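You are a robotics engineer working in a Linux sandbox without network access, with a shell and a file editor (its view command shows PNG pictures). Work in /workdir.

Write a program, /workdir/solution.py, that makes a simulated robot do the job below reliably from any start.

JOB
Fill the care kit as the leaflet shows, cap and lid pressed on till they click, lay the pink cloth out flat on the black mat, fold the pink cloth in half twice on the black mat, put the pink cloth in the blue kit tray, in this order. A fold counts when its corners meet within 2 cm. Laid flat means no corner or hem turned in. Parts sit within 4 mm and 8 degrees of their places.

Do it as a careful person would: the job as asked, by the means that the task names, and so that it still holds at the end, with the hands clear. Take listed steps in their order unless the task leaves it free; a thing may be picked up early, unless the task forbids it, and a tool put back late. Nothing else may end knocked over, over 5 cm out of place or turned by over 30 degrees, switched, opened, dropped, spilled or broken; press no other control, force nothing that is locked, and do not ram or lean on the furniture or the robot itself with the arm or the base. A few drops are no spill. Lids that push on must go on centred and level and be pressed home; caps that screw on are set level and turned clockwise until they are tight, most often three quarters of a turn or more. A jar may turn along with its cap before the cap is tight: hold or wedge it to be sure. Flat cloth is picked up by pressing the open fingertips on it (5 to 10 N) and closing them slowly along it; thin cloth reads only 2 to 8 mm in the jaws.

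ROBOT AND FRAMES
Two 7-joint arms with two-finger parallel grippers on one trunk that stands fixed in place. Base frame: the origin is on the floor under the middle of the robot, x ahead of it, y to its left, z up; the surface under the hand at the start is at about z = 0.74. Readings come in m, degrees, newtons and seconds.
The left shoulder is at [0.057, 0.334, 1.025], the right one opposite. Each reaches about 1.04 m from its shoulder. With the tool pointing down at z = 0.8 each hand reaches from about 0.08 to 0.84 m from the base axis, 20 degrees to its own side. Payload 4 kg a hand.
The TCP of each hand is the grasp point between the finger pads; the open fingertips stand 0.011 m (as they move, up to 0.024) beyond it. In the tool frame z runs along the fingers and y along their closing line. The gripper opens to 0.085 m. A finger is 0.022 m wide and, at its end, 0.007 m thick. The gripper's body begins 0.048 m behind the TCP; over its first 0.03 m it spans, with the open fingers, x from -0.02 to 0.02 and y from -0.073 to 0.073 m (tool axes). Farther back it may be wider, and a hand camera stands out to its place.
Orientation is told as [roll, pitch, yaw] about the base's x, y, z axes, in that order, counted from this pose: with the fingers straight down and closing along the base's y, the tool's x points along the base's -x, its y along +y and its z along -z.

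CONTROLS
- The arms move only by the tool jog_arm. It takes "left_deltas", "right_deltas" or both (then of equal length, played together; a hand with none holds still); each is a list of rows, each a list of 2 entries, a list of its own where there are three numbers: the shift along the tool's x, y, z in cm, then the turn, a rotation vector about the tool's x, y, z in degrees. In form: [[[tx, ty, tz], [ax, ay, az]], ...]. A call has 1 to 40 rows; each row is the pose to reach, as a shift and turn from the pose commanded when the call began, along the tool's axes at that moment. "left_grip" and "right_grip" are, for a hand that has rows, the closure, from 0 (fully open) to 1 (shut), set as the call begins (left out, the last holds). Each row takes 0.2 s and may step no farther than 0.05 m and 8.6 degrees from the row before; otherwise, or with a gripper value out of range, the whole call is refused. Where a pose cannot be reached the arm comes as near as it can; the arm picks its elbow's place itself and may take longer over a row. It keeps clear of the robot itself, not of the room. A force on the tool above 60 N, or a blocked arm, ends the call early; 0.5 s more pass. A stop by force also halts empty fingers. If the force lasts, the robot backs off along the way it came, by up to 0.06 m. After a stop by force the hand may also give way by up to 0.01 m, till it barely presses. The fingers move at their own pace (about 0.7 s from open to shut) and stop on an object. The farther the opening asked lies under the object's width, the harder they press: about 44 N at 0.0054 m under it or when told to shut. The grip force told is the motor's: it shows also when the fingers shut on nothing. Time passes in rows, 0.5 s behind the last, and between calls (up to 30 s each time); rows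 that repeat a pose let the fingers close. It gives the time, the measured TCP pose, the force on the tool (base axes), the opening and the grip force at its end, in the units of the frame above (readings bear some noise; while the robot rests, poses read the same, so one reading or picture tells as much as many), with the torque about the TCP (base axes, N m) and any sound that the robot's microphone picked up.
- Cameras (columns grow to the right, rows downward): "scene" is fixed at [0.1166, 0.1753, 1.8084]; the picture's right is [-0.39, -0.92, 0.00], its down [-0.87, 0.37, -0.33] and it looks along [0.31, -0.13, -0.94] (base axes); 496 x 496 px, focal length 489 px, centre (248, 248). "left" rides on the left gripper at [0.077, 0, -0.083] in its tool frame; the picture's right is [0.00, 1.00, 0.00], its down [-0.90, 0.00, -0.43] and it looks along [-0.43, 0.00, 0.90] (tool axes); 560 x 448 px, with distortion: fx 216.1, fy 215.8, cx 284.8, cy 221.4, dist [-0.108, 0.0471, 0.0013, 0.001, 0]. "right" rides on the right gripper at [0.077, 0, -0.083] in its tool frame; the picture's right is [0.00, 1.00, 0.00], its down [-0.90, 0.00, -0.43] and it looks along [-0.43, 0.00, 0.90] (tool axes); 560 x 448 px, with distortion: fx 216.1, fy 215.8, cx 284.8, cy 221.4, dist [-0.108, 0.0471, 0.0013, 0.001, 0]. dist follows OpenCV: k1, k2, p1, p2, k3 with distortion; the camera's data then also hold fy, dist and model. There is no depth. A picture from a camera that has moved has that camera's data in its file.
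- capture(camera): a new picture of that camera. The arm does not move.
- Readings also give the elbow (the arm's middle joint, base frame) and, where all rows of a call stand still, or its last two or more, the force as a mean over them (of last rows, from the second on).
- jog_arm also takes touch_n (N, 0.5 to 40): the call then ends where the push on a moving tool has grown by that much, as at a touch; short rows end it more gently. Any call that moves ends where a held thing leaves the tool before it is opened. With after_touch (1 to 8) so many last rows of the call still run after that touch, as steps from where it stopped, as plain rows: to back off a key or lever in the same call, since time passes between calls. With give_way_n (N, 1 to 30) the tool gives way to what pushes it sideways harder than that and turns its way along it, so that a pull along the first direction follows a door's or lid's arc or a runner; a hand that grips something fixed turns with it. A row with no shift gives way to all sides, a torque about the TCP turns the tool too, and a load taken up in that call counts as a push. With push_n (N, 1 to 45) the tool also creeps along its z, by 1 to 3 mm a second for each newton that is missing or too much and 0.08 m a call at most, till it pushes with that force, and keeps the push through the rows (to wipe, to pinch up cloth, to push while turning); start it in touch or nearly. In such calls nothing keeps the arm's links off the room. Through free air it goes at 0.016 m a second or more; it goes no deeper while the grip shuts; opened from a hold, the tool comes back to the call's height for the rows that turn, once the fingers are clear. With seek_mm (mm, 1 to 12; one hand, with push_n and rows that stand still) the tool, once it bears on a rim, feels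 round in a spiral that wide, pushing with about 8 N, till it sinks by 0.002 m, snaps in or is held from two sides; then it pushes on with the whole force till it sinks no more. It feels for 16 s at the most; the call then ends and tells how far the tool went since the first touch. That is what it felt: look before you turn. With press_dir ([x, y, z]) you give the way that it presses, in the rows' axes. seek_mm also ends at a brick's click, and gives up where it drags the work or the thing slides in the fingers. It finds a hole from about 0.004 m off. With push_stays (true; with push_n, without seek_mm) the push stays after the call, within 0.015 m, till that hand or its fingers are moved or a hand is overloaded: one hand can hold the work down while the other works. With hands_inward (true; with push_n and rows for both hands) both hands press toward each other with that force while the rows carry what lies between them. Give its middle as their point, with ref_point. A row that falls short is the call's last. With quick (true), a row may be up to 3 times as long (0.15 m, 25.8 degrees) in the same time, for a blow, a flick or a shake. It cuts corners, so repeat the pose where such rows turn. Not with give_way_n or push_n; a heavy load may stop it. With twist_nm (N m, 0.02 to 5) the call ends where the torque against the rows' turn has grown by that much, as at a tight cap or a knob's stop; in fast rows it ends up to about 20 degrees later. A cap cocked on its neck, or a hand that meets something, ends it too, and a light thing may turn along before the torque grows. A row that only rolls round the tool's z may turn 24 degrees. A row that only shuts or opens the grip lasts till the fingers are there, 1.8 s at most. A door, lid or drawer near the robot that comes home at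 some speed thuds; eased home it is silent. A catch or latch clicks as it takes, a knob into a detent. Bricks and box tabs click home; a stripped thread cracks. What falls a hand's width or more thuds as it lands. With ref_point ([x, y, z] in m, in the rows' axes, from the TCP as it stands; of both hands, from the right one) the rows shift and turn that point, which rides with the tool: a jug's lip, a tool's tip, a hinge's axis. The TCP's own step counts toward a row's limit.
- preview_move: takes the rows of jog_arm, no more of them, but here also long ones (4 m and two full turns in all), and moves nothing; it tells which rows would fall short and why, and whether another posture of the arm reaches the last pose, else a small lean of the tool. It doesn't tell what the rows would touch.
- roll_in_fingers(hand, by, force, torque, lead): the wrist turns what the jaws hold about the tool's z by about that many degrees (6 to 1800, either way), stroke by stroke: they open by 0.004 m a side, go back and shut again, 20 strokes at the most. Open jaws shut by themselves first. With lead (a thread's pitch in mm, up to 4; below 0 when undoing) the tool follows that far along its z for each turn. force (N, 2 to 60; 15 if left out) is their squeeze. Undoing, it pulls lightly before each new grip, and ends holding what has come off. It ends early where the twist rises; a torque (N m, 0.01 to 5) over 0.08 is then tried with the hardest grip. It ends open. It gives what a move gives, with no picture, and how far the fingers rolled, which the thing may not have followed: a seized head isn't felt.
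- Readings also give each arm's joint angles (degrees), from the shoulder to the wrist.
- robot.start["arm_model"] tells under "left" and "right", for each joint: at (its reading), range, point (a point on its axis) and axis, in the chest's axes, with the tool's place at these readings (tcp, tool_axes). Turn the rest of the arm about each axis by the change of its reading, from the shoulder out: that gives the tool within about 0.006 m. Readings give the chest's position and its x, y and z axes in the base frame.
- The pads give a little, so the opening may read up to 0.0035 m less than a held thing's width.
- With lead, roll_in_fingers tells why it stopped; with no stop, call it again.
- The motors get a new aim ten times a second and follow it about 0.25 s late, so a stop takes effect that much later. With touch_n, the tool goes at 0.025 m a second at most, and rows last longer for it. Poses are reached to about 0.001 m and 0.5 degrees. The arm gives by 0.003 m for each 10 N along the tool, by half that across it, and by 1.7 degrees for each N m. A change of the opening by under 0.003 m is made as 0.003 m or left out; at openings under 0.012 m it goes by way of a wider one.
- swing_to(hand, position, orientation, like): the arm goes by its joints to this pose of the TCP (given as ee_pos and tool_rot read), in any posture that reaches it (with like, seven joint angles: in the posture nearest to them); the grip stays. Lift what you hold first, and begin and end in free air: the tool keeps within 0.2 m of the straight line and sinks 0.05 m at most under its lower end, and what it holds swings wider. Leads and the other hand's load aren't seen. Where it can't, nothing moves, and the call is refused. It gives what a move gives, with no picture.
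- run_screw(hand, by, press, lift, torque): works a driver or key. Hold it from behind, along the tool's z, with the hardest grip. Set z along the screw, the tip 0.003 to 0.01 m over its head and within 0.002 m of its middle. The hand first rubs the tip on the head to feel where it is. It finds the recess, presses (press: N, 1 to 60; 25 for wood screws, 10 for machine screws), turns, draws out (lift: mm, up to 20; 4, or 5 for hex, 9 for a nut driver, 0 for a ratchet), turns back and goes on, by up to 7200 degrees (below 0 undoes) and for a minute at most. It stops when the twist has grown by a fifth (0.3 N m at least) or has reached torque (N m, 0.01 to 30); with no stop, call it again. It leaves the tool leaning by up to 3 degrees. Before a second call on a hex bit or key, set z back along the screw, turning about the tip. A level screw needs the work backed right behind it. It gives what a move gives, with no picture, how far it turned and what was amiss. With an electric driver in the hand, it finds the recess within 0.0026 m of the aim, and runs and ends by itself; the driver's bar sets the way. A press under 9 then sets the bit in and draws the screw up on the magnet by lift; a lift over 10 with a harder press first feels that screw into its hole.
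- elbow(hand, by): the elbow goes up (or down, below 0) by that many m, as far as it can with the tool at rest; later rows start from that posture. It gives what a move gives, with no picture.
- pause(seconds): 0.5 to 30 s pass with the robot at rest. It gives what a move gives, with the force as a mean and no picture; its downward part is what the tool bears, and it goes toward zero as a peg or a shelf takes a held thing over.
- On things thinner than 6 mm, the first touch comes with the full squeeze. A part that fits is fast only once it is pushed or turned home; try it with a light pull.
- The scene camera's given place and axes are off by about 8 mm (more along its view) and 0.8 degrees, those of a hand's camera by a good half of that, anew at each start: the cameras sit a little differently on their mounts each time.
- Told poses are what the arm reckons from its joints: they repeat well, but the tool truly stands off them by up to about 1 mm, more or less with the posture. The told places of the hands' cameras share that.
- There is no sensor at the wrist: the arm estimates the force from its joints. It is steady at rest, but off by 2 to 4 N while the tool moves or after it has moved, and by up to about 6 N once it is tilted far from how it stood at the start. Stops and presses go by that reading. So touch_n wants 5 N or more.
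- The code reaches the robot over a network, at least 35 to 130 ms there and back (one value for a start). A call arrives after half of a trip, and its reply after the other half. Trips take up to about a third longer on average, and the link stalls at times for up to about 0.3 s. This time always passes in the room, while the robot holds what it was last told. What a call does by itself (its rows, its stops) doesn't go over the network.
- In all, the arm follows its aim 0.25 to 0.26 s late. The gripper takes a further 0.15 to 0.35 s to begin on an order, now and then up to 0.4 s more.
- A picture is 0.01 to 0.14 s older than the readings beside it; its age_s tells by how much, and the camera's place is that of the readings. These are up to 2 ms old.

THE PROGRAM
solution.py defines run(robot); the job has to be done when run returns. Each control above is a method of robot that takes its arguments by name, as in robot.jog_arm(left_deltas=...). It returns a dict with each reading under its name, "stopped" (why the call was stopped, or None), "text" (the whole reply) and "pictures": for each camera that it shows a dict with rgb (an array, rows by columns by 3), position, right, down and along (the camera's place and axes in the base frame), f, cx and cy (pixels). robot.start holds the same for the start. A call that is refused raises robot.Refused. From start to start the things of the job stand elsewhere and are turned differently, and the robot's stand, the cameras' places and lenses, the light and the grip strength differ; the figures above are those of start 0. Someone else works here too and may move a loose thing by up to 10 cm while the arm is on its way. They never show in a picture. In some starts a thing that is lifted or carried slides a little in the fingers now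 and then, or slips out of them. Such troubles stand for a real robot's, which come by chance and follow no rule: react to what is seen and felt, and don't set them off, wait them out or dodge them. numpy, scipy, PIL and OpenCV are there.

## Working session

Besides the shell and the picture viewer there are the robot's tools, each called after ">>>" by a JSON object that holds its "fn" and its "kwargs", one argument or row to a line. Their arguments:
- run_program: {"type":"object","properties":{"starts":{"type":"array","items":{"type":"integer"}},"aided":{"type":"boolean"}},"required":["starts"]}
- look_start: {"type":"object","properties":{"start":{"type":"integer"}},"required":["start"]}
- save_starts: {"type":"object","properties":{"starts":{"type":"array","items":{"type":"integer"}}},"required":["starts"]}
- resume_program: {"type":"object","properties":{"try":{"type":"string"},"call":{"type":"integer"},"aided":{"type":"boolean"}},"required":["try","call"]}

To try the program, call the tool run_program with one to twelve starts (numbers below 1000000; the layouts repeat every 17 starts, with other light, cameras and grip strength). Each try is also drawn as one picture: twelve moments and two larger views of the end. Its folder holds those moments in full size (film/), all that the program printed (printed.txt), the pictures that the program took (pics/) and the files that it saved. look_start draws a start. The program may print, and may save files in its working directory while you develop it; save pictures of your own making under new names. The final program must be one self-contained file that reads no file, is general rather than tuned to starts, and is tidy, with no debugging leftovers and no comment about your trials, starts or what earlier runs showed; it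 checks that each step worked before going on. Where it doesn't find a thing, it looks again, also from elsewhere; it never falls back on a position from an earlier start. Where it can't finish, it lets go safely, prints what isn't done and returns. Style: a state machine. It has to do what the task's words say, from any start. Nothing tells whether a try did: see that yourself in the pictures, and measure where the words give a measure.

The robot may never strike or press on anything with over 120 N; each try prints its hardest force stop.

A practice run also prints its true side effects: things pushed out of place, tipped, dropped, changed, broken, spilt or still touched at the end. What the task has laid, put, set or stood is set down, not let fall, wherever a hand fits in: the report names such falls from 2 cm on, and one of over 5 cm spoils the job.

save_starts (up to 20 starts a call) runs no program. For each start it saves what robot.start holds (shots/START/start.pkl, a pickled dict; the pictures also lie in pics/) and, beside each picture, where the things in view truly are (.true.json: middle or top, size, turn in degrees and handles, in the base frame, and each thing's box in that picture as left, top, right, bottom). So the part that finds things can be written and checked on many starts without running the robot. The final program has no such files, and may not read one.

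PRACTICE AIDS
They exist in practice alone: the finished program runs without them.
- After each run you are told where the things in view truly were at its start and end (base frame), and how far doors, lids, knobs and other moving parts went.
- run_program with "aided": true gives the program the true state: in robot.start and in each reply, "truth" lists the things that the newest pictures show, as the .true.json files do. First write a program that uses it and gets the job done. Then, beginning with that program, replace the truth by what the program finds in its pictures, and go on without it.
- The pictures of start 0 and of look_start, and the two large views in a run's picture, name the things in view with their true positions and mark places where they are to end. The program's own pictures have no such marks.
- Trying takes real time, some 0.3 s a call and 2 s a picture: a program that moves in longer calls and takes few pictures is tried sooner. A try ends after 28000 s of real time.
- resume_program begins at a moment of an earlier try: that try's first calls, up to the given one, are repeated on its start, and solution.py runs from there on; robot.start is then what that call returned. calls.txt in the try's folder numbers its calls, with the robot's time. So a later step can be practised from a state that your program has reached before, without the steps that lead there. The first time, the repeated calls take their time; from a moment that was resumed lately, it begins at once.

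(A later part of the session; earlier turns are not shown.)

```bash
cd /workdir && cat src/20_view.py src/40_cloth.py
```

```text
# ---------------------------------------------------------------------------- pictures

TABLE_COLOUR = np.array([77.0, 145.0, 123.0])
COLOURS = ('table', 'tray', 'grey', 'white', 'dark', 'red', 'orange', 'brown', 'yellow', 'green',
           'blue', 'purple')


def sort_colours(rgb):
    """How well each pixel fits each of COLOURS, with the green table as the white balance."""
    red, green, blue = np.moveaxis(rgb, -1, 0)
    table = rgb[(green > 1.4 * red) & (green > 0.98 * blue) & (green > 50)]
    gain = TABLE_COLOUR / np.median(table, 0) if len(table) > 500 else 1.0
    balanced = (cv2.GaussianBlur(rgb, (0, 0), 0.6) * gain / 255).astype(np.float32)
    hue, sat, value = np.moveaxis(cv2.cvtColor(balanced, cv2.COLOR_RGB2HSV), -1, 0)

    def tint(middle, half, least):
        return ramp(np.abs(wrap(hue - middle)), half + 8, half) * ramp(sat, least - 0.12, least)

    pale = ramp(sat, 0.36, 0.24)
    glare = np.maximum(tint(42, 20, 0.2), pale) * ramp(value, 0.55, 0.7)
    return np.stack([
        tint(161, 7, 0.33), tint(217, 10, 0.36), pale * ramp(value, 0.22, 0.32),
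        pale * ramp(value, 0.36, 0.52), np.maximum(ramp(value, 0.2, 0.13), pale * ramp(value, 0.5, 0.4)),
        tint(0, 9, 0.55), np.maximum(tint(33, 14, 0.3) * ramp(value, 0.4, 0.55), glare), tint(27, 15, 0.42),
        tint(60, 12, 0.5), tint(134, 11, 0.5), tint(212, 10, 0.62), tint(270, 15, 0.28)], -1)


class View:
    """A picture by the camera of the hand at pose. mount (a turn and a shift) corrects the camera's place."""

    def __init__(self, picture, pose, opening, mount):
        self.rgb = picture['rgb'].astype(np.float32)
        self.told_origin = pose.point + pose.axes @ CAMERA_ON_TOOL
        self.told_axes = Rotation.from_matrix(
            np.array([picture['right'], picture['down'], picture['along']]).T).as_matrix()
        self.focal = np.array([picture['f'], picture.get('fy', picture['f'])])
        self.centre = np.array([picture['cx'], picture['cy']]) - 0.5
        self.dist = np.array(picture.get('dist', np.zeros(5)), float)
        self.remount(mount)
        self.colours = sort_colours(self.rgb)
        hidden = np.pad(np.zeros(np.subtract(self.rgb.shape[:2], 2), np.uint8), 1, constant_values=1)
        for piece in hand_pieces(opening)[:8]:
            pixels = self.project(pose.point + piece @ pose.axes.T)
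            cv2.fillConvexPoly(hidden, cv2.convexHull(pixels.astype(np.int32)), 1)
        self.free = cv2.dilate(hidden, np.ones((9, 9))) == 0

    def remount(self, mount):
        self.axes = self.told_axes @ Rotation.from_rotvec(mount[:3]).as_matrix()
        self.origin = self.told_origin + self.told_axes @ mount[3:]

    def project(self, points):
        local = (points - self.origin) @ self.axes
        depth = np.maximum(local[..., 2], 1e-3)
        x, y = local[..., 0] / depth, local[..., 1] / depth
        k1, k2, p1, p2, k3 = self.dist
        r2 = np.minimum(x * x + y * y, 6.0)
        gain = 1 + r2 * (k1 + r2 * (k2 + r2 * k3))
        bent = np.stack([x * gain + 2 * p1 * x * y + p2 * (r2 + 2 * x * x),
                         y * gain + 2 * p2 * x * y + p1 * (r2 + 2 * y * y)], -1)
        return bent * self.focal + self.centre

    def pixels(self, points):
        u, v = np.moveaxis(np.rint(self.project(points).clip(-1, 1e4)).astype(int), -1, 0)
        return v.clip(0, self.rgb.shape[0] - 1), u.clip(0, self.rgb.shape[1] - 1)

    def shows(self, points):
        return self.free[self.pixels(points)]

    def sample(self, image, points):
        pixels = np.moveaxis(self.project(points)[..., ::-1], -1, 0)
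        return map_coordinates(image, pixels, order=1, mode='nearest')

    def colour_at(self, points, colour):
        """How well the points fit a colour, given by its name or by one number for each point."""
        return self.colours[(*self.pixels(points), COLOURS.index(colour) if isinstance(colour, str) else colour)]

    def edges(self, image, points, normals, span):
        """For each point: how far along its normal the image rises most steeply, and by how much."""
        step = 0.0002
        offsets = np.arange(-span - 0.002, span + 0.002, step)
        profile = self.sample(image, points[:, None] + offsets[:, None] * normals[:, None])
        slope = gaussian_filter1d(profile, 3.0, axis=1, order=1, mode='nearest')
        peak = slope[:, 10:-10].argmax(1) + 10
        before, top, after = (slope[np.arange(len(points)), peak + k] for k in (-1, 0, 1))
        fine = np.clip(0.5 * (before - after) / np.minimum(before - 2 * top + after, -1e-9), -1, 1)
        clear = (top >= before) & (top >= after) & self.shows(points)
        return offsets[peak] + step * fine, top * clear


def opened(mask, size):
    """The mask without what is thinner than size."""
    return cv2.morphologyEx(mask.astype(np.uint8), cv2.MORPH_OPEN, np.ones((size, size))) > 0


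def largest(mask):
    """The mask's largest connected patch."""
    count, labels, stats, _ = cv2.connectedComponentsWithStats(mask.astype(np.uint8))
    return labels == 1 + stats[1:, cv2.CC_STAT_AREA].argmax() if count > 1 else mask


def spot_rectangle(view, colour, z, least_area):
    """The middle, the sides and the turn of the largest patch of this colour at height z, or None."""
    cells = at(view.origin, z) + grid(0.5, 0.005)
    patch = cells[largest(opened(square(view.shows(cells) & (view.colour_at(cells, colour) > 0.5)), 7)).ravel()]
    return cv2.minAreaRect(patch[:, :2].astype(np.float32)) if len(patch) * 0.005 ** 2 > least_area else None


@dataclass(frozen=True, eq=False)
class Outline:
    """Points on a thing's edges, in its own frame; the normals lead to where shade(rgb) is higher."""
    points: np.ndarray
    normals: np.ndarray
    shade: np.ndarray


def rectangle(low, high, z):
    """Points on a rectangle's sides, clear of its corners, and their outward normals."""
    points, normals = [], []
    for along, across in ((0, 1), (1, 0)):
        for side, sign in ((low, -1), (high, 1)):
            for t in np.linspace(low[along] + 0.015, high[along] - 0.015, 24):
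                points.append(np.eye(3)[along] * t + np.eye(3)[across] * side[across] + UP * z)
                normals.append(np.eye(3)[across] * sign)
    return np.array(points), np.array(normals)


def align(outline, place, views, mount=None):
    """Moves place till the outline lies on the edges in the views; corrects mount too if given.

    Returns the place, the mount and the share of the outline in view that found its edge.
    """
    def placed(x):
        return Place(at(x[:2], place.origin[2]), math.degrees(x[2]))

    def misfits(x):
        moved = placed(x).world(outline.points)
        found = [] if mount is None else [x[3:6] / 0.03, x[6:] / 0.02]
        for view, (keep, pixels, across) in zip(views, seen):
            if mount is not None:
                view.remount(x[3:])
            found.append(((view.project(moved[keep]) - pixels) * across).sum(1))
        return np.concatenate(found)

    x = np.r_[place.origin[:2], math.radians(place.turn), [] if mount is None else mount]
    for span in (0.014, 0.008, 0.004, 0.002, 0.002):
        points, normals = placed(x).world(outline.points), outline.normals @ spin(placed(x).turn).T
        seen = []
        for view in views:
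            offsets, strength = view.edges(view.rgb @ outline.shade, points, normals, span)
            keep = strength > 0.35
            edge = (points + offsets[:, None] * normals)[keep]
            pixels = view.project(edge)
            tangent = unit(view.project(edge + 0.001 * np.cross(UP, normals[keep])) - pixels)
            seen.append((keep, pixels, tangent[:, ::-1] * [1, -1]))
        if sum(keep.sum() for keep, _, _ in seen) < 30:
            return place, mount, 0.0
        x = least_squares(misfits, x, loss='cauchy', f_scale=150 * span, x_scale=0.001).x
    good = (np.abs(misfits(x)) < 0.8).sum() / sum(view.shows(points).sum() for view in views)
    return placed(x), x[3:], good


# ---------------------------------------------------------------------------- the cloth

SIDE = 0.298
MAT_HALF = np.array([0.195, 0.22])
MAT_OUTLINE = Outline(*rectangle(-MAT_HALF, MAT_HALF, 0.0), np.array([-0.5, 1.0, 0.0]))


def spot_mat(view):
    """A rough place of the black mat, or None."""
    black = spot_rectangle(view, 'dark', TABLE, 0.06)
    if black is None or abs(max(black[1]) - 2 * MAT_HALF[1]) > 0.04:
        return None
    middle, sides, turn = black
    return Place(at(middle, TABLE), wrap(2 * (turn + 90 * (sides[0] > sides[1]))) / 2)


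def is_pink(rgb):
    red, green, blue = np.moveaxis(rgb, -1, 0)
    excess = 0.65 * red + 0.35 * blue - green
    return (excess > np.maximum(12, 0.12 * red)) & (blue > 0.85 * green) & (red > 0.97 * blue) & (green > 0.35 * red)


class Room:
    """What the hands must keep clear of at the mat: the filled kit, and all that hides the table behind the mat."""

    STEP = 0.005

    def __init__(self, mat, views, tray, standing):
        self.mat, self.tray, self.standing = mat, tray, standing
        cells = mat.origin + grid(0.6, self.STEP)
        on_mat = self.margin(cells) > -0.005
        free = (cells[:, 0] < mat.origin[0] + 0.13) | (np.abs(tray.local(cells)[:, :2]) < TRAY_HALF + 0.015).all(1)
        for view in views:
            free |= view.shows(cells) & ((view.colour_at(cells, 'table') > 0.4) | is_pink(view.rgb[view.pixels(cells)])
                                         | on_mat & (view.colour_at(cells, 'dark') > 0.5))
        self.first, self.gaps = cells[0], distance_transform_edt(~opened(square(~free), 5)) * self.STEP

    def margin(self, points):
        """How far inside the mat's edges the points lie."""
        return (MAT_HALF - np.abs(self.mat.local(points)[..., :2])).min(-1)

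    def gap(self, points):
        """How far the points lie from what stands behind the mat."""
        index = np.rint((points - self.first) / self.STEP).astype(int).clip(0, len(self.gaps) - 1)
        return self.gaps[index[..., 0], index[..., 1]]

    def admits(self, pose, body):
        """Is there room for the hand, given by the points of its body, at pose?"""
        points = pose.point + body @ pose.axes.T
        return self.gap(points).min() > 0.012 and clearance(points, self.tray, self.standing) > 0.008

    def touching(self, hand, point, heading, opening=0.0, level=False, most=54):
        """The pose with the fingertips on point that leans least, or None. If level, both touch."""
        body = np.vstack(hand_pieces(opening))
        for pitch, roll in LEANS:
            if math.hypot(pitch, roll) > most:
                return None
            if roll == 0 or not level and pitch % 9 == roll % 9 == 0:
                pose = fingertips_on(point, heading, pitch, roll, opening)
                if reachable(hand, pose) and reachable(hand, pose.shifted(UP * 0.04)) and self.admits(pose, body):
                    return pose


def fingertips_on(point, heading, pitch, roll, opening):
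    """The pose in which the fingertips' middle is over point and their lowest edge as high as it."""
    pose = Pose(point, heading, pitch, roll)
    edge = np.abs(pose.axes[2, :2]) @ [0.011, opening / 2 + 0.007]
    return pose.holding([0, 0, tip_length(opening)], point + UP * edge)


def line_through(points):
    """A line's middle and direction, and how far the points stray from it."""
    middle = points.mean(0)
    along = np.linalg.svd(points - middle, full_matrices=False)[2][0]
    along *= np.sign(along @ (points[-1] - points[0]))
    return middle, along, np.abs((points - middle) @ np.cross(UP, along)).max()


def crossing(point, along, other, other_along):
    return point + along * np.linalg.lstsq(np.array([along, -other_along]).T, other - point, rcond=None)[0][0]


def hem_shift(view, points, outward):
    """How far outward the cloth's edge lies from the points where it was."""
    offsets, strength = view.edges(np.maximum(view.rgb @ [1, -1, 0], 0), points, np.tile(-outward, (len(points), 1)), 0.025)
    return -np.median(offsets[strength > 0.3]) if (strength > 0.3).sum() > 3 else 0.0


@dataclass(frozen=True, eq=False)
class Tip:
    """A point where the cloth's outline turns. flaw is near 0 where it looks like a true, flat corner."""
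    index: int
    point: np.ndarray
    ahead: np.ndarray  # the outline's direction from here, counterclockwise
    behind: np.ndarray  # and clockwise
    angle: float
    flaw: float


class Shape:
    """The cloth as seen from above. Its outline has a point each mm, counterclockwise."""

    def __init__(self, outline):
        self.outline = outline
        moments = cv2.moments((outline[:, :2] * 1000).astype(np.float32))
        self.area = moments['m00'] / 1e6
        self.middle = at(np.array([moments['m10'], moments['m01']]) / moments['m00'] / 1000, outline[0, 2])
        behind, ahead = (np.roll(outline, shift, 0) - outline for shift in (14, -14))
        angles = np.degrees(np.arctan2(np.cross(ahead, behind)[:, 2], (ahead * behind).sum(1))) % 360
        self.tips = [self.tip(k) for k in np.flatnonzero(angles < 140)
                     if angles[k] == angles.take(k + np.arange(-12, 13), mode='wrap').min()]

    def stretch(self, index, first, last):
        """The outline's points from first to last mm beyond index."""
        return self.outline.take(index + np.arange(first, last, np.sign(last)), 0, mode='wrap')

    def tip(self, index):
        (middle, ahead, stray), (other, behind, other_stray) = (
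            line_through(self.stretch(index, 5 * way, 30 * way)) for way in (1, -1))
        angle = (bearing(behind) - bearing(ahead)) % 360
        apex = crossing(middle, ahead, other, behind)
        blunt = norm(self.stretch(index, -6, 7) - apex).min()
        bowed = max(line_through(self.stretch(index, 5 * way, 70 * way))[2] for way in (1, -1))
        flaw = (abs(angle - 90) / 10 + max(0, blunt - 0.0015) / 0.001 + max(0, stray - 0.0006, other_stray - 0.0006) / 0.0007
                + min(1.0, max(0, bowed - 0.002) / 0.003))
        return Tip(index, apex if blunt < 0.005 else self.outline[index], ahead, behind, angle, flaw)

    def corners(self):
        """Where the lines of its four sides meet: near right, far right, far left, near left."""
        middle, _, turn = cv2.minAreaRect(self.outline[:, :2].astype(np.float32))
        offsets, sides = self.outline - at(middle, self.middle[2]), []
        for outward in (towards(wrap(4 * turn) / 4 + a) for a in (180, -90, 0, 90)):
            along = offsets @ np.cross(UP, outward)
            side = self.outline[(offsets @ outward > 0) & (np.abs(along) < 0.75 * along.max())]
            x, y, *point = cv2.fitLine(side[:, :2].astype(np.float32) * 1000, cv2.DIST_HUBER, 0, 0.01, 0.01).ravel()
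            sides.append((at(point, self.middle[2] * 1000) / 1000, at((x, y), 0)))
        return np.array([crossing(*sides[k], *sides[(k + 1) % 4]) for k in range(4)])

    def shortfalls(self):
        """Points round the whole square that fits best, and how far each lies from the outline."""
        corners = self.corners()
        turn = bearing(corners[1] + corners[2] - corners[0] - corners[3] + np.cross(corners[2] + corners[3] - corners[0] - corners[1], UP))
        place = Place(corners.mean(0), turn)
        local = np.array([(x, y, 0) for x, y in itertools.product((-1, -0.5, 0, 0.5, 1), repeat=2) if max(abs(x), abs(y)) == 1])
        points = place.world(local * SIDE / 2)
        return points, norm(points[:, None] - self.outline).min(1)

    def is_flat(self):
        return self.area > 0.965 * SIDE ** 2 and self.shortfalls()[1].max() < 0.011

    def worst_side(self):
        """The way from the middle to where most is missing."""
        points, missing = self.shortfalls()
        return unit(points[missing.argmax()] - self.middle)

    def hem(self, outward, point):
        """The outline's outermost point on the line through point, as a finger's width meets it."""
        beside = np.abs((self.outline - point) @ np.cross(UP, outward))
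        return point + outward * ((self.outline[beside < beside.min() + 0.01] - point) @ outward).max()

    def share_beyond(self, a, b):
        """The share of the area that lies to the right of the line from a to b."""
        right = np.cross(UP, unit(a - b))
        cut = self.outline - np.minimum((self.outline - a) @ right, 0)[:, None] * right
        return cv2.contourArea(cut[:, :2].astype(np.float32)) / self.area


def cloth_shape(view, middle, room, z=TABLE):
    """The shape of the cloth round middle, or None, and whether all of it is in view."""
    cells = at(middle, z) + grid(0.34, 0.001)
    image = square(np.stack([view.sample(view.rgb[..., k], cells) for k in range(3)], -1))
    red, shown = image[..., 0], square(view.shows(cells))
    glaring = (red > 200) & square((room.margin(cells) > 0) & (room.gap(cells) > 0.01))
    mask = largest(opened(shown & (is_pink(cv2.GaussianBlur(image, (0, 0), 1)) | glaring), 7)).astype(np.uint8)
    if mask.sum() < 3000:
        return None, False
    # The edge lies where the red is halfway between the cloth's and the ground's.
    inside, near = (grow(mask, np.ones((7, 7))) > 0 for grow in (cv2.erode, cv2.dilate))
    high, low = (cv2.GaussianBlur(red * zone, (0, 0), 4) / (cv2.GaussianBlur(np.float32(zone), (0, 0), 4) + 1e-9)
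                 for zone in (inside, ~near))
    mask = inside | near & np.where(high > low + 25, red > (high + low) / 2, mask > 0)
    contour = max(cv2.findContours(mask.astype(np.uint8), cv2.RETR_EXTERNAL, cv2.CHAIN_APPROX_NONE)[0], key=len)[:, 0]
    outline = gaussian_filter1d(square(cells)[contour[:, 1], contour[:, 0]], 1.0, axis=0, mode='wrap')
    outline = outline[::int(np.sign(cv2.contourArea(outline[:, :2].astype(np.float32), True)))]
    outline = np.vstack([outline, outline[:1]])
    run = np.r_[0, np.cumsum(norm(np.diff(outline, axis=0)))]
    outline = np.stack([np.interp(np.arange(0, run[-1], 0.001), run, column) for column in outline.T], -1)
    return Shape(outline), bool(np.pad(shown[1:-1, 1:-1], 1)[near].all())
```

```bash
cd /workdir && cat src/30_kitsee.py src/50_job.py
```

```text
# ---------------------------------------------------------------------------- the kit

TRAY_FLOOR = TABLE + 0.004
BLOCK_TOP = TABLE + 0.020
TRAY_RIM = TABLE + 0.024
TRAY_HALF = np.array([0.1475, 0.1])
COMPARTMENT = np.array([0.0475, 0.0, 0.0])  # its middle, in the tray's frame
POCKETS = {  # x and y in the tray's frame, radius
    'tin': (-0.0783, -0.0637, 0.0225), 'blower': (-0.0783, 0.0001, 0.0197),
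    'mist': (-0.0743, 0.0678, 0.0155), 'brush': (-0.1262, -0.0558, 0.0140),
    'swab': (-0.1243, 0.0081, 0.0100), 'dropper': (-0.1202, 0.0678, 0.0124)}
GREY_SHADE = np.array([1.0, 0.0, -0.65])  # high on the grey block, low on all that borders on it


def tray_outline(empty):
    """The grey block's sides and the rims of its empty pockets."""
    points, normals = rectangle((-0.1475, -0.1), (-0.0525, 0.1), BLOCK_TOP - TABLE)
    points, normals = [points], [-normals]
    for x, y, radius in (POCKETS[name] for name in empty):
        points.append([x, y, BLOCK_TOP - TABLE] + radius * ring(36))
        normals.append(ring(36))
    return Outline(np.vstack(points), np.vstack(normals), GREY_SHADE)


def spot_tray(view):
    """A rough place of the tray: a big blue square with the grey block beside it."""
    blue = spot_rectangle(view, 'tray', TRAY_RIM - 0.004, 0.02)
    if blue is None:
        return None
    middle, _, turn = blue
    places = [Place(at(middle, TABLE) - COMPARTMENT[0] * towards(a), wrap(a)) for a in turn + np.arange(4) * 90]
    block = [-0.1, 0, BLOCK_TOP - TABLE] + grid(0.04, 0.01) * [1, 2, 0]
    return max(places, key=lambda place: view.colour_at(place.world(block), 'grey').mean()
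               - view.colour_at(place.world(block), 'dark').mean())


class Part:
    """A round part. profile lists (height, radius, colour up to the next entry), in mm from its foot."""

    SLANTS = 36  # pictures of it are kept for this many slants of the line of sight

    def __init__(self, profile, hold, rim):
        self.hold = hold / 1000  # the fingertips' height over the foot
        self.rim_height, self.rim_radius = np.array(rim) / 1000  # its outline from straight above
        self.heights, self.radii = np.array([entry[:2] for entry in profile]).T / 1000
        self.bands = np.array([COLOURS.index(entry[2]) if entry[2] else -1 for entry in profile])
        self.height, self.radius = self.heights[-1], self.radii.max()
        self.width = 2 * np.interp(self.hold + np.arange(0, 0.03, 0.001), self.heights, self.radii, right=0).max()
        self.pixels, self.colours, self.weights = (
            np.array(column) for column in zip(*(self.draw(math.pi * k / self.SLANTS) for k in range(self.SLANTS + 1))))

    def draw(self, slant):
        """The part seen from this slant: each pixel's place (sideways, up, toward the eye), colour and weight.
        Weights are positive on the part and negative around it."""
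        tall, wide = math.hypot(self.height / 2, self.radius) + 0.007, self.radius + 0.007
        side, up, depth = np.meshgrid(np.arange(-wide, wide, 0.0025), np.arange(-tall, tall, 0.0025),
                                      np.arange(0.06, -0.06, -0.0005))
        z = self.height / 2 + up * math.sin(slant) + depth * math.cos(slant)
        out = np.hypot(side, depth * math.sin(slant) - up * math.cos(slant))
        solid = out < np.interp(z, self.heights, self.radii, left=-1, right=-1)
        z, depth = (np.take_along_axis(a, solid.argmax(-1)[..., None], -1)[..., 0] for a in (z, depth))
        colours = np.where(solid.any(-1), self.bands[np.searchsorted(self.heights, z) - 1], -1)
        gap, nearest = distance_transform_edt(colours < 0, return_indices=True)
        colours, depth = colours[tuple(nearest)], depth[tuple(nearest)]
        weights = np.zeros(gap.shape)
        for colour in set(self.bands) - {-1}:
            on, around = (colours == colour) & (gap == 0), (colours == colour) & (gap < 2.5) & ~solid.any(-1)
            weights += math.sqrt(on.sum()) * (on / max(on.sum(), 1) - 0.9 * around / max(around.sum(), 1))
        pixels = np.stack([side[..., 0], up[..., 0], depth], -1).reshape(-1, 3)
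        return pixels, colours.ravel(), weights.ravel() / max(weights[weights > 0].sum(), 1e-9)

    def likeness(self, views, middles, axis=UP):
        """For each of the middles: do the views show the part's colours there, and not around it?"""
        total, seen = np.zeros(len(middles)), np.zeros(len(middles))
        for view in views:
            sight = unit(view.origin - middles)
            side = unit(np.cross(axis, sight) + 1e-9)
            slant = np.rint(np.arccos(np.clip(sight @ axis, -1, 1)) / math.pi * self.SLANTS).astype(int)
            points = middles[:, None] + self.pixels[slant] @ np.stack([side, np.cross(sight, side), sight], 1)
            weights = self.weights[slant]
            whole = (np.abs(weights) * view.shows(points)).sum(1) > 0.9 * np.abs(weights).sum(1)
            total += whole * (weights * view.colour_at(points, self.colours[slant])).sum(1)
            seen += whole
        return total / np.maximum(seen, 1)

    def sharpen(self, views, middles, axis=UP):
        """The likeliest of the middles, made more exact, and its likeness."""
        for finer in (grid(0.004, 0.002), grid(0.0014, 0.0007), np.zeros((1, 3))):
            likeness = self.likeness(views, middles, axis)
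            middles = middles[likeness.argmax()] + finer
        return middles[0], likeness.max()

    def spot(self, views, feet):
        """Where among the feet the part most likely stands, with bare table round it, and its likeness there."""
        hint, seen = np.zeros(len(feet)), np.zeros(len(feet))
        for view, k in itertools.product(views, np.flatnonzero(self.bands >= 0)):
            band = feet + UP * self.heights[k:k + 2].mean()
            hint += view.colour_at(band, self.bands[k]) * view.shows(band) * (1 if self.bands[k] > DARK else 0.3)
            seen += view.shows(band)
        hint /= np.maximum(seen, 1)
        likely = hint >= hint.max() / 4
        feet, hint = feet[likely], hint[likely]
        round_it = feet[:, None] + ring(12) * (self.radius + 0.006)
        bare = np.max([view.colour_at(round_it, 'table') * view.shows(round_it) for view in views], 0).mean(1)
        best = (hint * ramp(bare, 0.3, 0.7)).argsort()[-250:]
        middle, likeness = self.sharpen(views, feet[best[bare[best] >= min(0.5, bare[best].max())]] + UP * self.height / 2)
        return middle - UP * self.height / 2, likeness


DARK = COLOURS.index('dark')
PARTS = {
    'blower': Part([(0, 19, 'red'), (20, 19, 'red'), (35, 20.5, 'red'), (52, 16, 'red'), (62, 5, None),
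                    (88, 2, None)], hold=24, rim=(38, 20.3)),
    'lid': Part([(0, 22.5, 'purple'), (11, 22.5, None)], hold=1.5, rim=(11, 22.5)),
    'mist': Part([(0, 15, 'blue'), (18, 15, None), (48, 15, 'blue'), (58, 15, 'blue'), (64, 9, 'white'),
                  (74, 9, 'white'), (75, 6.5, 'white'), (89, 6.5, None)], hold=36, rim=(58, 15)),
    'tin': Part([(0, 22, None), (23, 22, None), (24, 20, 'white'), (30, 20, None)], hold=17.5, rim=(30, 20)),
    'brush': Part([(0, 13.5, 'yellow'), (35, 13.5, 'yellow'), (36, 11, 'dark'), (53, 14, 'dark'),
                   (60, 12, None)], hold=20, rim=(54, 14)),
    'swab': Part([(0, 9.5, 'green'), (20, 9.5, None), (44, 9.5, 'green'), (56, 9.5, 'white'),
                  (66, 9.5, None)], hold=36, rim=(66, 9.5)),
    'dropper': Part([(0, 12, 'brown'), (12, 12, None), (34, 12, 'brown'), (40, 12, 'brown'), (46, 7.5, 'dark'),
                     (56, 7.5, 'dark'), (57, 4.5, 'dark'), (68, 4.5, None)], hold=22, rim=(40, 12)),
    'cap': Part([(0, 11.5, 'brown'), (27, 11, 'orange'), (28, 11, None)], hold=8, rim=(28, 11))}


def centre_of_rings(view, guess, radius):
    """The point near guess round which the view, taken from straight above, shows the crispest rings."""
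    offsets = np.arange(radius - 0.004, radius + 0.0025, 0.0004)[:, None, None] * ring(40)
    for steps in (grid(0.004, 0.0008), grid(0.0008, 0.0002), grid(0.0002, 0.00005)):
        centres = guess + steps
        rings = np.stack([view.sample(view.rgb[..., k], centres[:, None, None] + offsets) for k in range(3)], -1)
        slope = np.diff(np.sqrt(rings + 5), axis=1)
        slope /= np.sqrt(np.sqrt((slope ** 2).sum((1, 3), keepdims=True)) + 0.3)
        guess = centres[(slope.mean(2) ** 2).sum((1, 2)).argmax()]
    return guess


def clearance(points, tray, standing):
    """How far the points stay from the tray and from the standing parts, a list of (part, foot)."""
    local = tray.local(points)
    beside = (np.abs(local[:, :2]) - TRAY_HALF).max(1)
    above = points[:, 2] - np.where(local[:, 0] > -0.056, TRAY_RIM, BLOCK_TOP)
    gaps = [np.maximum(beside, above * 8).min()]
    for part, foot in standing:
        offset = points - foot
        widest = np.maximum.accumulate(part.radii[::-1])[::-1]
        beside = norm(offset[:, :2]) - np.interp(offset[:, 2], part.heights, widest)
        gaps.append(np.maximum(beside, offset[:, 2] - part.height).min())
    return min(gaps)


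def unseen_share(points, tray, views):
    """The share of the points where something unknown may stand: no view has seen the table or the tray
    through them. Toward the table's near edge the views see the floor instead, so those do not count."""
    free = [(view.colour_at(points, 'table') + view.colour_at(points, 'tray') > 0.4) & view.shows(points)
            for view in views]
    return 1 - (np.any(free, 0) | (points[:, 0] < tray.origin[0])).mean()


def holding_pose(part, foot, heading, pitch):
    """The hand's pose when it holds the part that stands at foot."""
    lean = math.radians(abs(pitch))
    tips = foot + UP * (part.hold + 0.011 * math.sin(lean))
    pose = Pose(tips + UP * min(0.012, (part.height - tips[2] + foot[2]) / 2), heading, pitch)
    return pose.holding([0, 0, tip_length(part.width) - (pose.point - tips)[2] / math.cos(lean)], pose.point)


def best_pose(part, foot, pitch, spare, tray, standing, views=()):
    """(cost, pose): the hold at foot that leaves most room, with the fingers opened by spare."""
    body, ahead = np.vstack(hand_pieces(part.width + spare)), azimuth('right', foot)
    options = [(math.inf, None)]
    for heading in ahead + np.arange(-125, 126, 10):
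        pose = holding_pose(part, foot, heading, pitch)
        if reachable('right', pose) and reachable('right', pose.shifted(UP * 0.12)):
            points = pose.point + body @ pose.axes.T
            room = clearance(points, tray, standing)
            cost = 3 * ramp(room, 0.012, 0) + 3000 * max(0.001 - room, 0) + abs(heading - ahead) / 300
            options.append((cost + (10 * unseen_share(points, tray, views) if views else 0), pose))
    return min(options, key=lambda option: option[0])


# ---------------------------------------------------------------------------- the state machines

REST = {'left': Pose(np.array([0.5, 0.35, 1.05]), 0, 20), 'right': Pose(np.array([0.4, -0.4, 1.05]), 20, 20)}
OVER_PARTS = TABLE + 0.11  # nothing of the kit stands this high


def lookout(hand, point, height, heading=0.0, pitch=0.0):
    """The pose that has the hand's camera straight above point."""
    return reaching(hand, CAMERA_ON_TOOL, at(point, TABLE + height), heading, pitch)


class Machine:
    """Each state is a method that does one step and returns the next state, or None at the end."""

    def __init__(self, hands):
        self.hands = hands
        self.tries = {}

    def run(self):
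        state = self.begin
        while state:
            try:
                state = state()
            except Interrupted as reason:
                print('Interrupted:', reason)
                self.count('recover', 12)
                state = self.recover

    def count(self, what, most):
        """Counts a try at something and gives up when there have been too many."""
        self.tries[what] = self.tries.get(what, 0) + 1
        if self.tries[what] > most:
            raise GiveUp(f'too many tries: {what}')
        return self.tries[what]

    def look_from(self, hand, pose, opening=None):
        now = self.hands.pose[hand]
        self.hands.move(**{hand: [now.at_least(min(pose.point[2], OVER_PARTS + 0.03)), pose]}, opening=opening)
        return self.hands.look(hand)


KIT_ORDER = ('tin', 'blower', 'mist', 'lid', 'cap', 'brush', 'swab', 'dropper')  # the leaflet's steps
CLOSURES = {'lid': ('tin', 0.024), 'cap': ('mist', 0.066)}  # what it closes, and how high it sits on that
FINGER_ROOM = 0.016


class KitJob(Machine):
    """Fills the kit with the right hand."""

    def __init__(self, hands):
        super().__init__(hands)
        self.tray = None
        self.views = []  # the last survey of the loose parts
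        self.loose = {}  # name: foot, of the parts on the table
        self.seated = {}  # name: foot in the tray's frame
        self.held = None  # (name, the hand's pose at the part's foot)
        self.goal = None  # the hand's pose when the held part is home

    # ---- finding the kit

    def begin(self):
        for hand in ('left', 'right'):
            self.hands.swing(hand, REST[hand])
        self.hands.set_opening(FULL_OPENING, 'left', 'right')
        return self.calibrate

    def empty_pockets(self):
        return [name for name in POCKETS if name not in self.seated]

    def find_tray(self):
        """Looks over the table from one spot after another till the tray shows."""
        for spot in ((0.52, -0.2), (0.42, -0.05), (0.62, -0.3), (0.45, -0.4)):
            view = self.look_from('right', lookout('right', spot, 0.45, pitch=12))
            rough = spot_tray(view)
            if rough:
                self.tray, _, share = align(tray_outline(self.empty_pockets()), rough, [view])
                if share > 0.35:
                    return view
        raise GiveUp('the tray is nowhere to be seen')

    def calibrate(self):
        """Finds how the right camera sits on its hand, from views of the pockets from several sides."""
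        self.count('calibrate', 3)
        views = [self.find_tray()]
        block = self.tray.world([-0.1, 0, 0])
        ahead = azimuth('right', block)
        for heading, height in ((0, 0.23), (90, 0.23), (0, 0.32), (-90, 0.23)):
            spot = block + 0.02 * towards(ahead + heading)
            views.append(self.look_from('right', lookout('right', spot, height, ahead + heading)))
        self.tray, mount, share = align(tray_outline(POCKETS), self.tray, views, self.hands.mounts['right'])
        if share < 0.75:
            return self.calibrate
        self.hands.mounts['right'] = mount
        return self.survey

    def survey(self):
        """Finds the parts that are still on the table."""
        spots = ((-0.12, -0.1), (0.03, -0.12), (0.16, -0.14), (0.18, -0.33), (0.03, -0.33), (-0.12, -0.33))
        self.views = [self.look_from('right', lookout('right', self.tray.origin + [x, y, 0], 0.36, pitch=16))
                      for x, y in spots]
        feet = self.tray.origin + [0.08, -0.15, 0] + grid(0.36, 0.004)
        feet = feet[(np.abs(self.tray.local(feet)[:, :2]) > TRAY_HALF + 0.005).any(1)]
        self.loose = {}
        for name, part in PARTS.items():
            if name not in self.seated:
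                foot, likeness = part.spot(self.views, feet)
                if likeness > 0.35:
                    self.loose[name] = foot
                    feet = feet[norm(feet - foot) > part.radius + 0.006]
        return self.pick

    # ---- filling the kit

    def seat_of(self, name):
        """Where the part's foot belongs."""
        if name in CLOSURES:
            under, height = CLOSURES[name]
            return self.tray.world(self.seated[under]) + UP * height
        return at(self.tray.world(POCKETS[name]), TRAY_FLOOR)

    def standing(self, *but):
        feet = {**self.loose, **{name: self.tray.world(foot) for name, foot in self.seated.items()}}
        return [(PARTS[name], foot) for name, foot in feet.items() if name not in but]

    def setting_pose(self, name, pitch):
        under = CLOSURES.get(name, (name,))[0]
        return best_pose(PARTS[name], self.seat_of(name), pitch, 0.008, self.tray, self.standing(name, under))

    def picking_pose(self, name):
        """The hold that leaves most room, both where the part stands and where it goes."""
        best = (math.inf, None)
        for pitch in sorted(range(-36, 37, 4), key=abs):
            if abs(pitch) / 6 < best[0]:
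                cost, pose = best_pose(PARTS[name], self.loose[name], pitch, FINGER_ROOM, self.tray,
                                       self.standing(name), self.views)
                if pose:
                    cost += abs(pitch) / 6 + self.setting_pose(name, pitch)[0]
                    best = min(best, (cost, pose), key=lambda option: option[0])
        if best[1] is None:
            raise GiveUp(f'the {name} is out of reach')
        return best[1]

    def look_down_on(self, point, pose, hanging=0.025):
        """A view from straight above point, with the hand turned much as in pose and its load over all parts."""
        above = replace(pose, pitch=np.clip(pose.pitch, -8, 16)).holding(CAMERA_ON_TOOL, point)
        above = above.at_least(OVER_PARTS + hanging)
        if not reachable('right', above):
            heading = azimuth('right', point) if pose.pitch >= 0 else pose.heading
            above = lookout('right', point, 0.25 + hanging, heading)
        self.hands.move(right=[self.hands.pose['right'].at_least(OVER_PARTS + hanging), above])
        return self.hands.look('right')

    def measure(self, name, foot, pose, views=()):
        """The exact foot of the part if it stands at about the given one, else None."""
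        part = PARTS[name]
        view = self.look_down_on(foot, pose)
        foot = at(centre_of_rings(view, foot + UP * part.rim_height, part.rim_radius), foot[2])
        return foot if part.likeness([view, *views], np.array([foot + UP * part.height / 2]))[0] > 0.3 else None

    def pick(self):
        name = next((name for name in KIT_ORDER if name not in self.seated), None)
        if name is None:
            return None
        self.count(name, 5)
        if name not in self.loose:
            return self.survey
        part, pose = PARTS[name], self.picking_pose(name)
        foot = self.measure(name, self.loose[name], pose)
        if foot is None:
            return self.survey
        pose = holding_pose(part, foot, pose.heading, pose.pitch)
        self.hands.move(right=pose.at_least(OVER_PARTS + 0.025), opening=part.width + FINGER_ROOM)
        if self.hands.feel('right', pose, 8):
            raise Interrupted('the fingers met something')
        self.hands.set_opening(part.width - 0.011, 'right')
        if not -0.009 < self.hands.opening('right') - part.width < 0.003:
            raise Interrupted('the fingers are empty')
        self.held = name, pose.shifted(-foot)
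        del self.loose[name]
        return self.carry

    def carry(self):
        name, hold = self.held
        part = PARTS[name]
        pose = self.setting_pose(name, hold.pitch)[1]
        view = self.look_down_on(self.seat_of(name), pose, hold.point[2])
        tray, _, share = align(tray_outline(self.empty_pockets()), self.tray, [view])
        if share < 0.35:
            self.find_tray()
            return self.carry
        self.tray = tray
        seat = self.seat_of(name)
        if name in CLOSURES:
            under = PARTS[CLOSURES[name][0]]
            rim = centre_of_rings(view, at(seat, TRAY_FLOOR + under.rim_height), under.rim_radius)
            entry = TRAY_FLOOR + under.height
        else:
            rim = centre_of_rings(view, at(seat, BLOCK_TOP), POCKETS[name][2])
            entry = BLOCK_TOP
        self.goal = holding_pose(part, at(rim, seat[2]), pose.heading, hold.pitch)
        self.hands.move(right=[self.goal.at_least(OVER_PARTS + hold.point[2]),
                               self.goal.shifted(UP * (entry - seat[2] + 0.02))])
        return self.press_on if name in CLOSURES else self.insert

    def short_of_goal(self):
        return self.hands.measured('right').point[2] - self.goal.point[2]

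    def insert(self):
        self.hands.feel('right', self.goal.shifted(-UP * 0.004))
        if self.short_of_goal() > 0.003:
            self.hands.press('right', 12, 3, seek_mm=4)
        return self.let_go

    def press_on(self):
        self.hands.feel('right', self.goal.shifted(-UP * 0.004))
        for force in (20, 30):
            if not self.hands.heard_click():
                self.hands.press('right', force, 6)
        return self.let_go

    def let_go(self):
        name, _ = self.held
        self.hands.set_opening(PARTS[name].width + 0.008, 'right')
        self.held = None
        self.hands.move(right=self.hands.pose['right'].at_least(OVER_PARTS + 0.035))
        seat = self.seat_of(name)
        foot = self.measure(name, seat, self.hands.pose['right'], [self.hands.look('right')])
        if foot is None or norm(foot - seat) > 0.003:
            return self.survey
        self.seated[name] = self.tray.local(seat)
        return self.pick

    def recover(self):
        self.held = None
        self.hands.set_opening(min(FULL_OPENING, self.hands.opening('right') + 0.015), 'right')
        return self.survey
```

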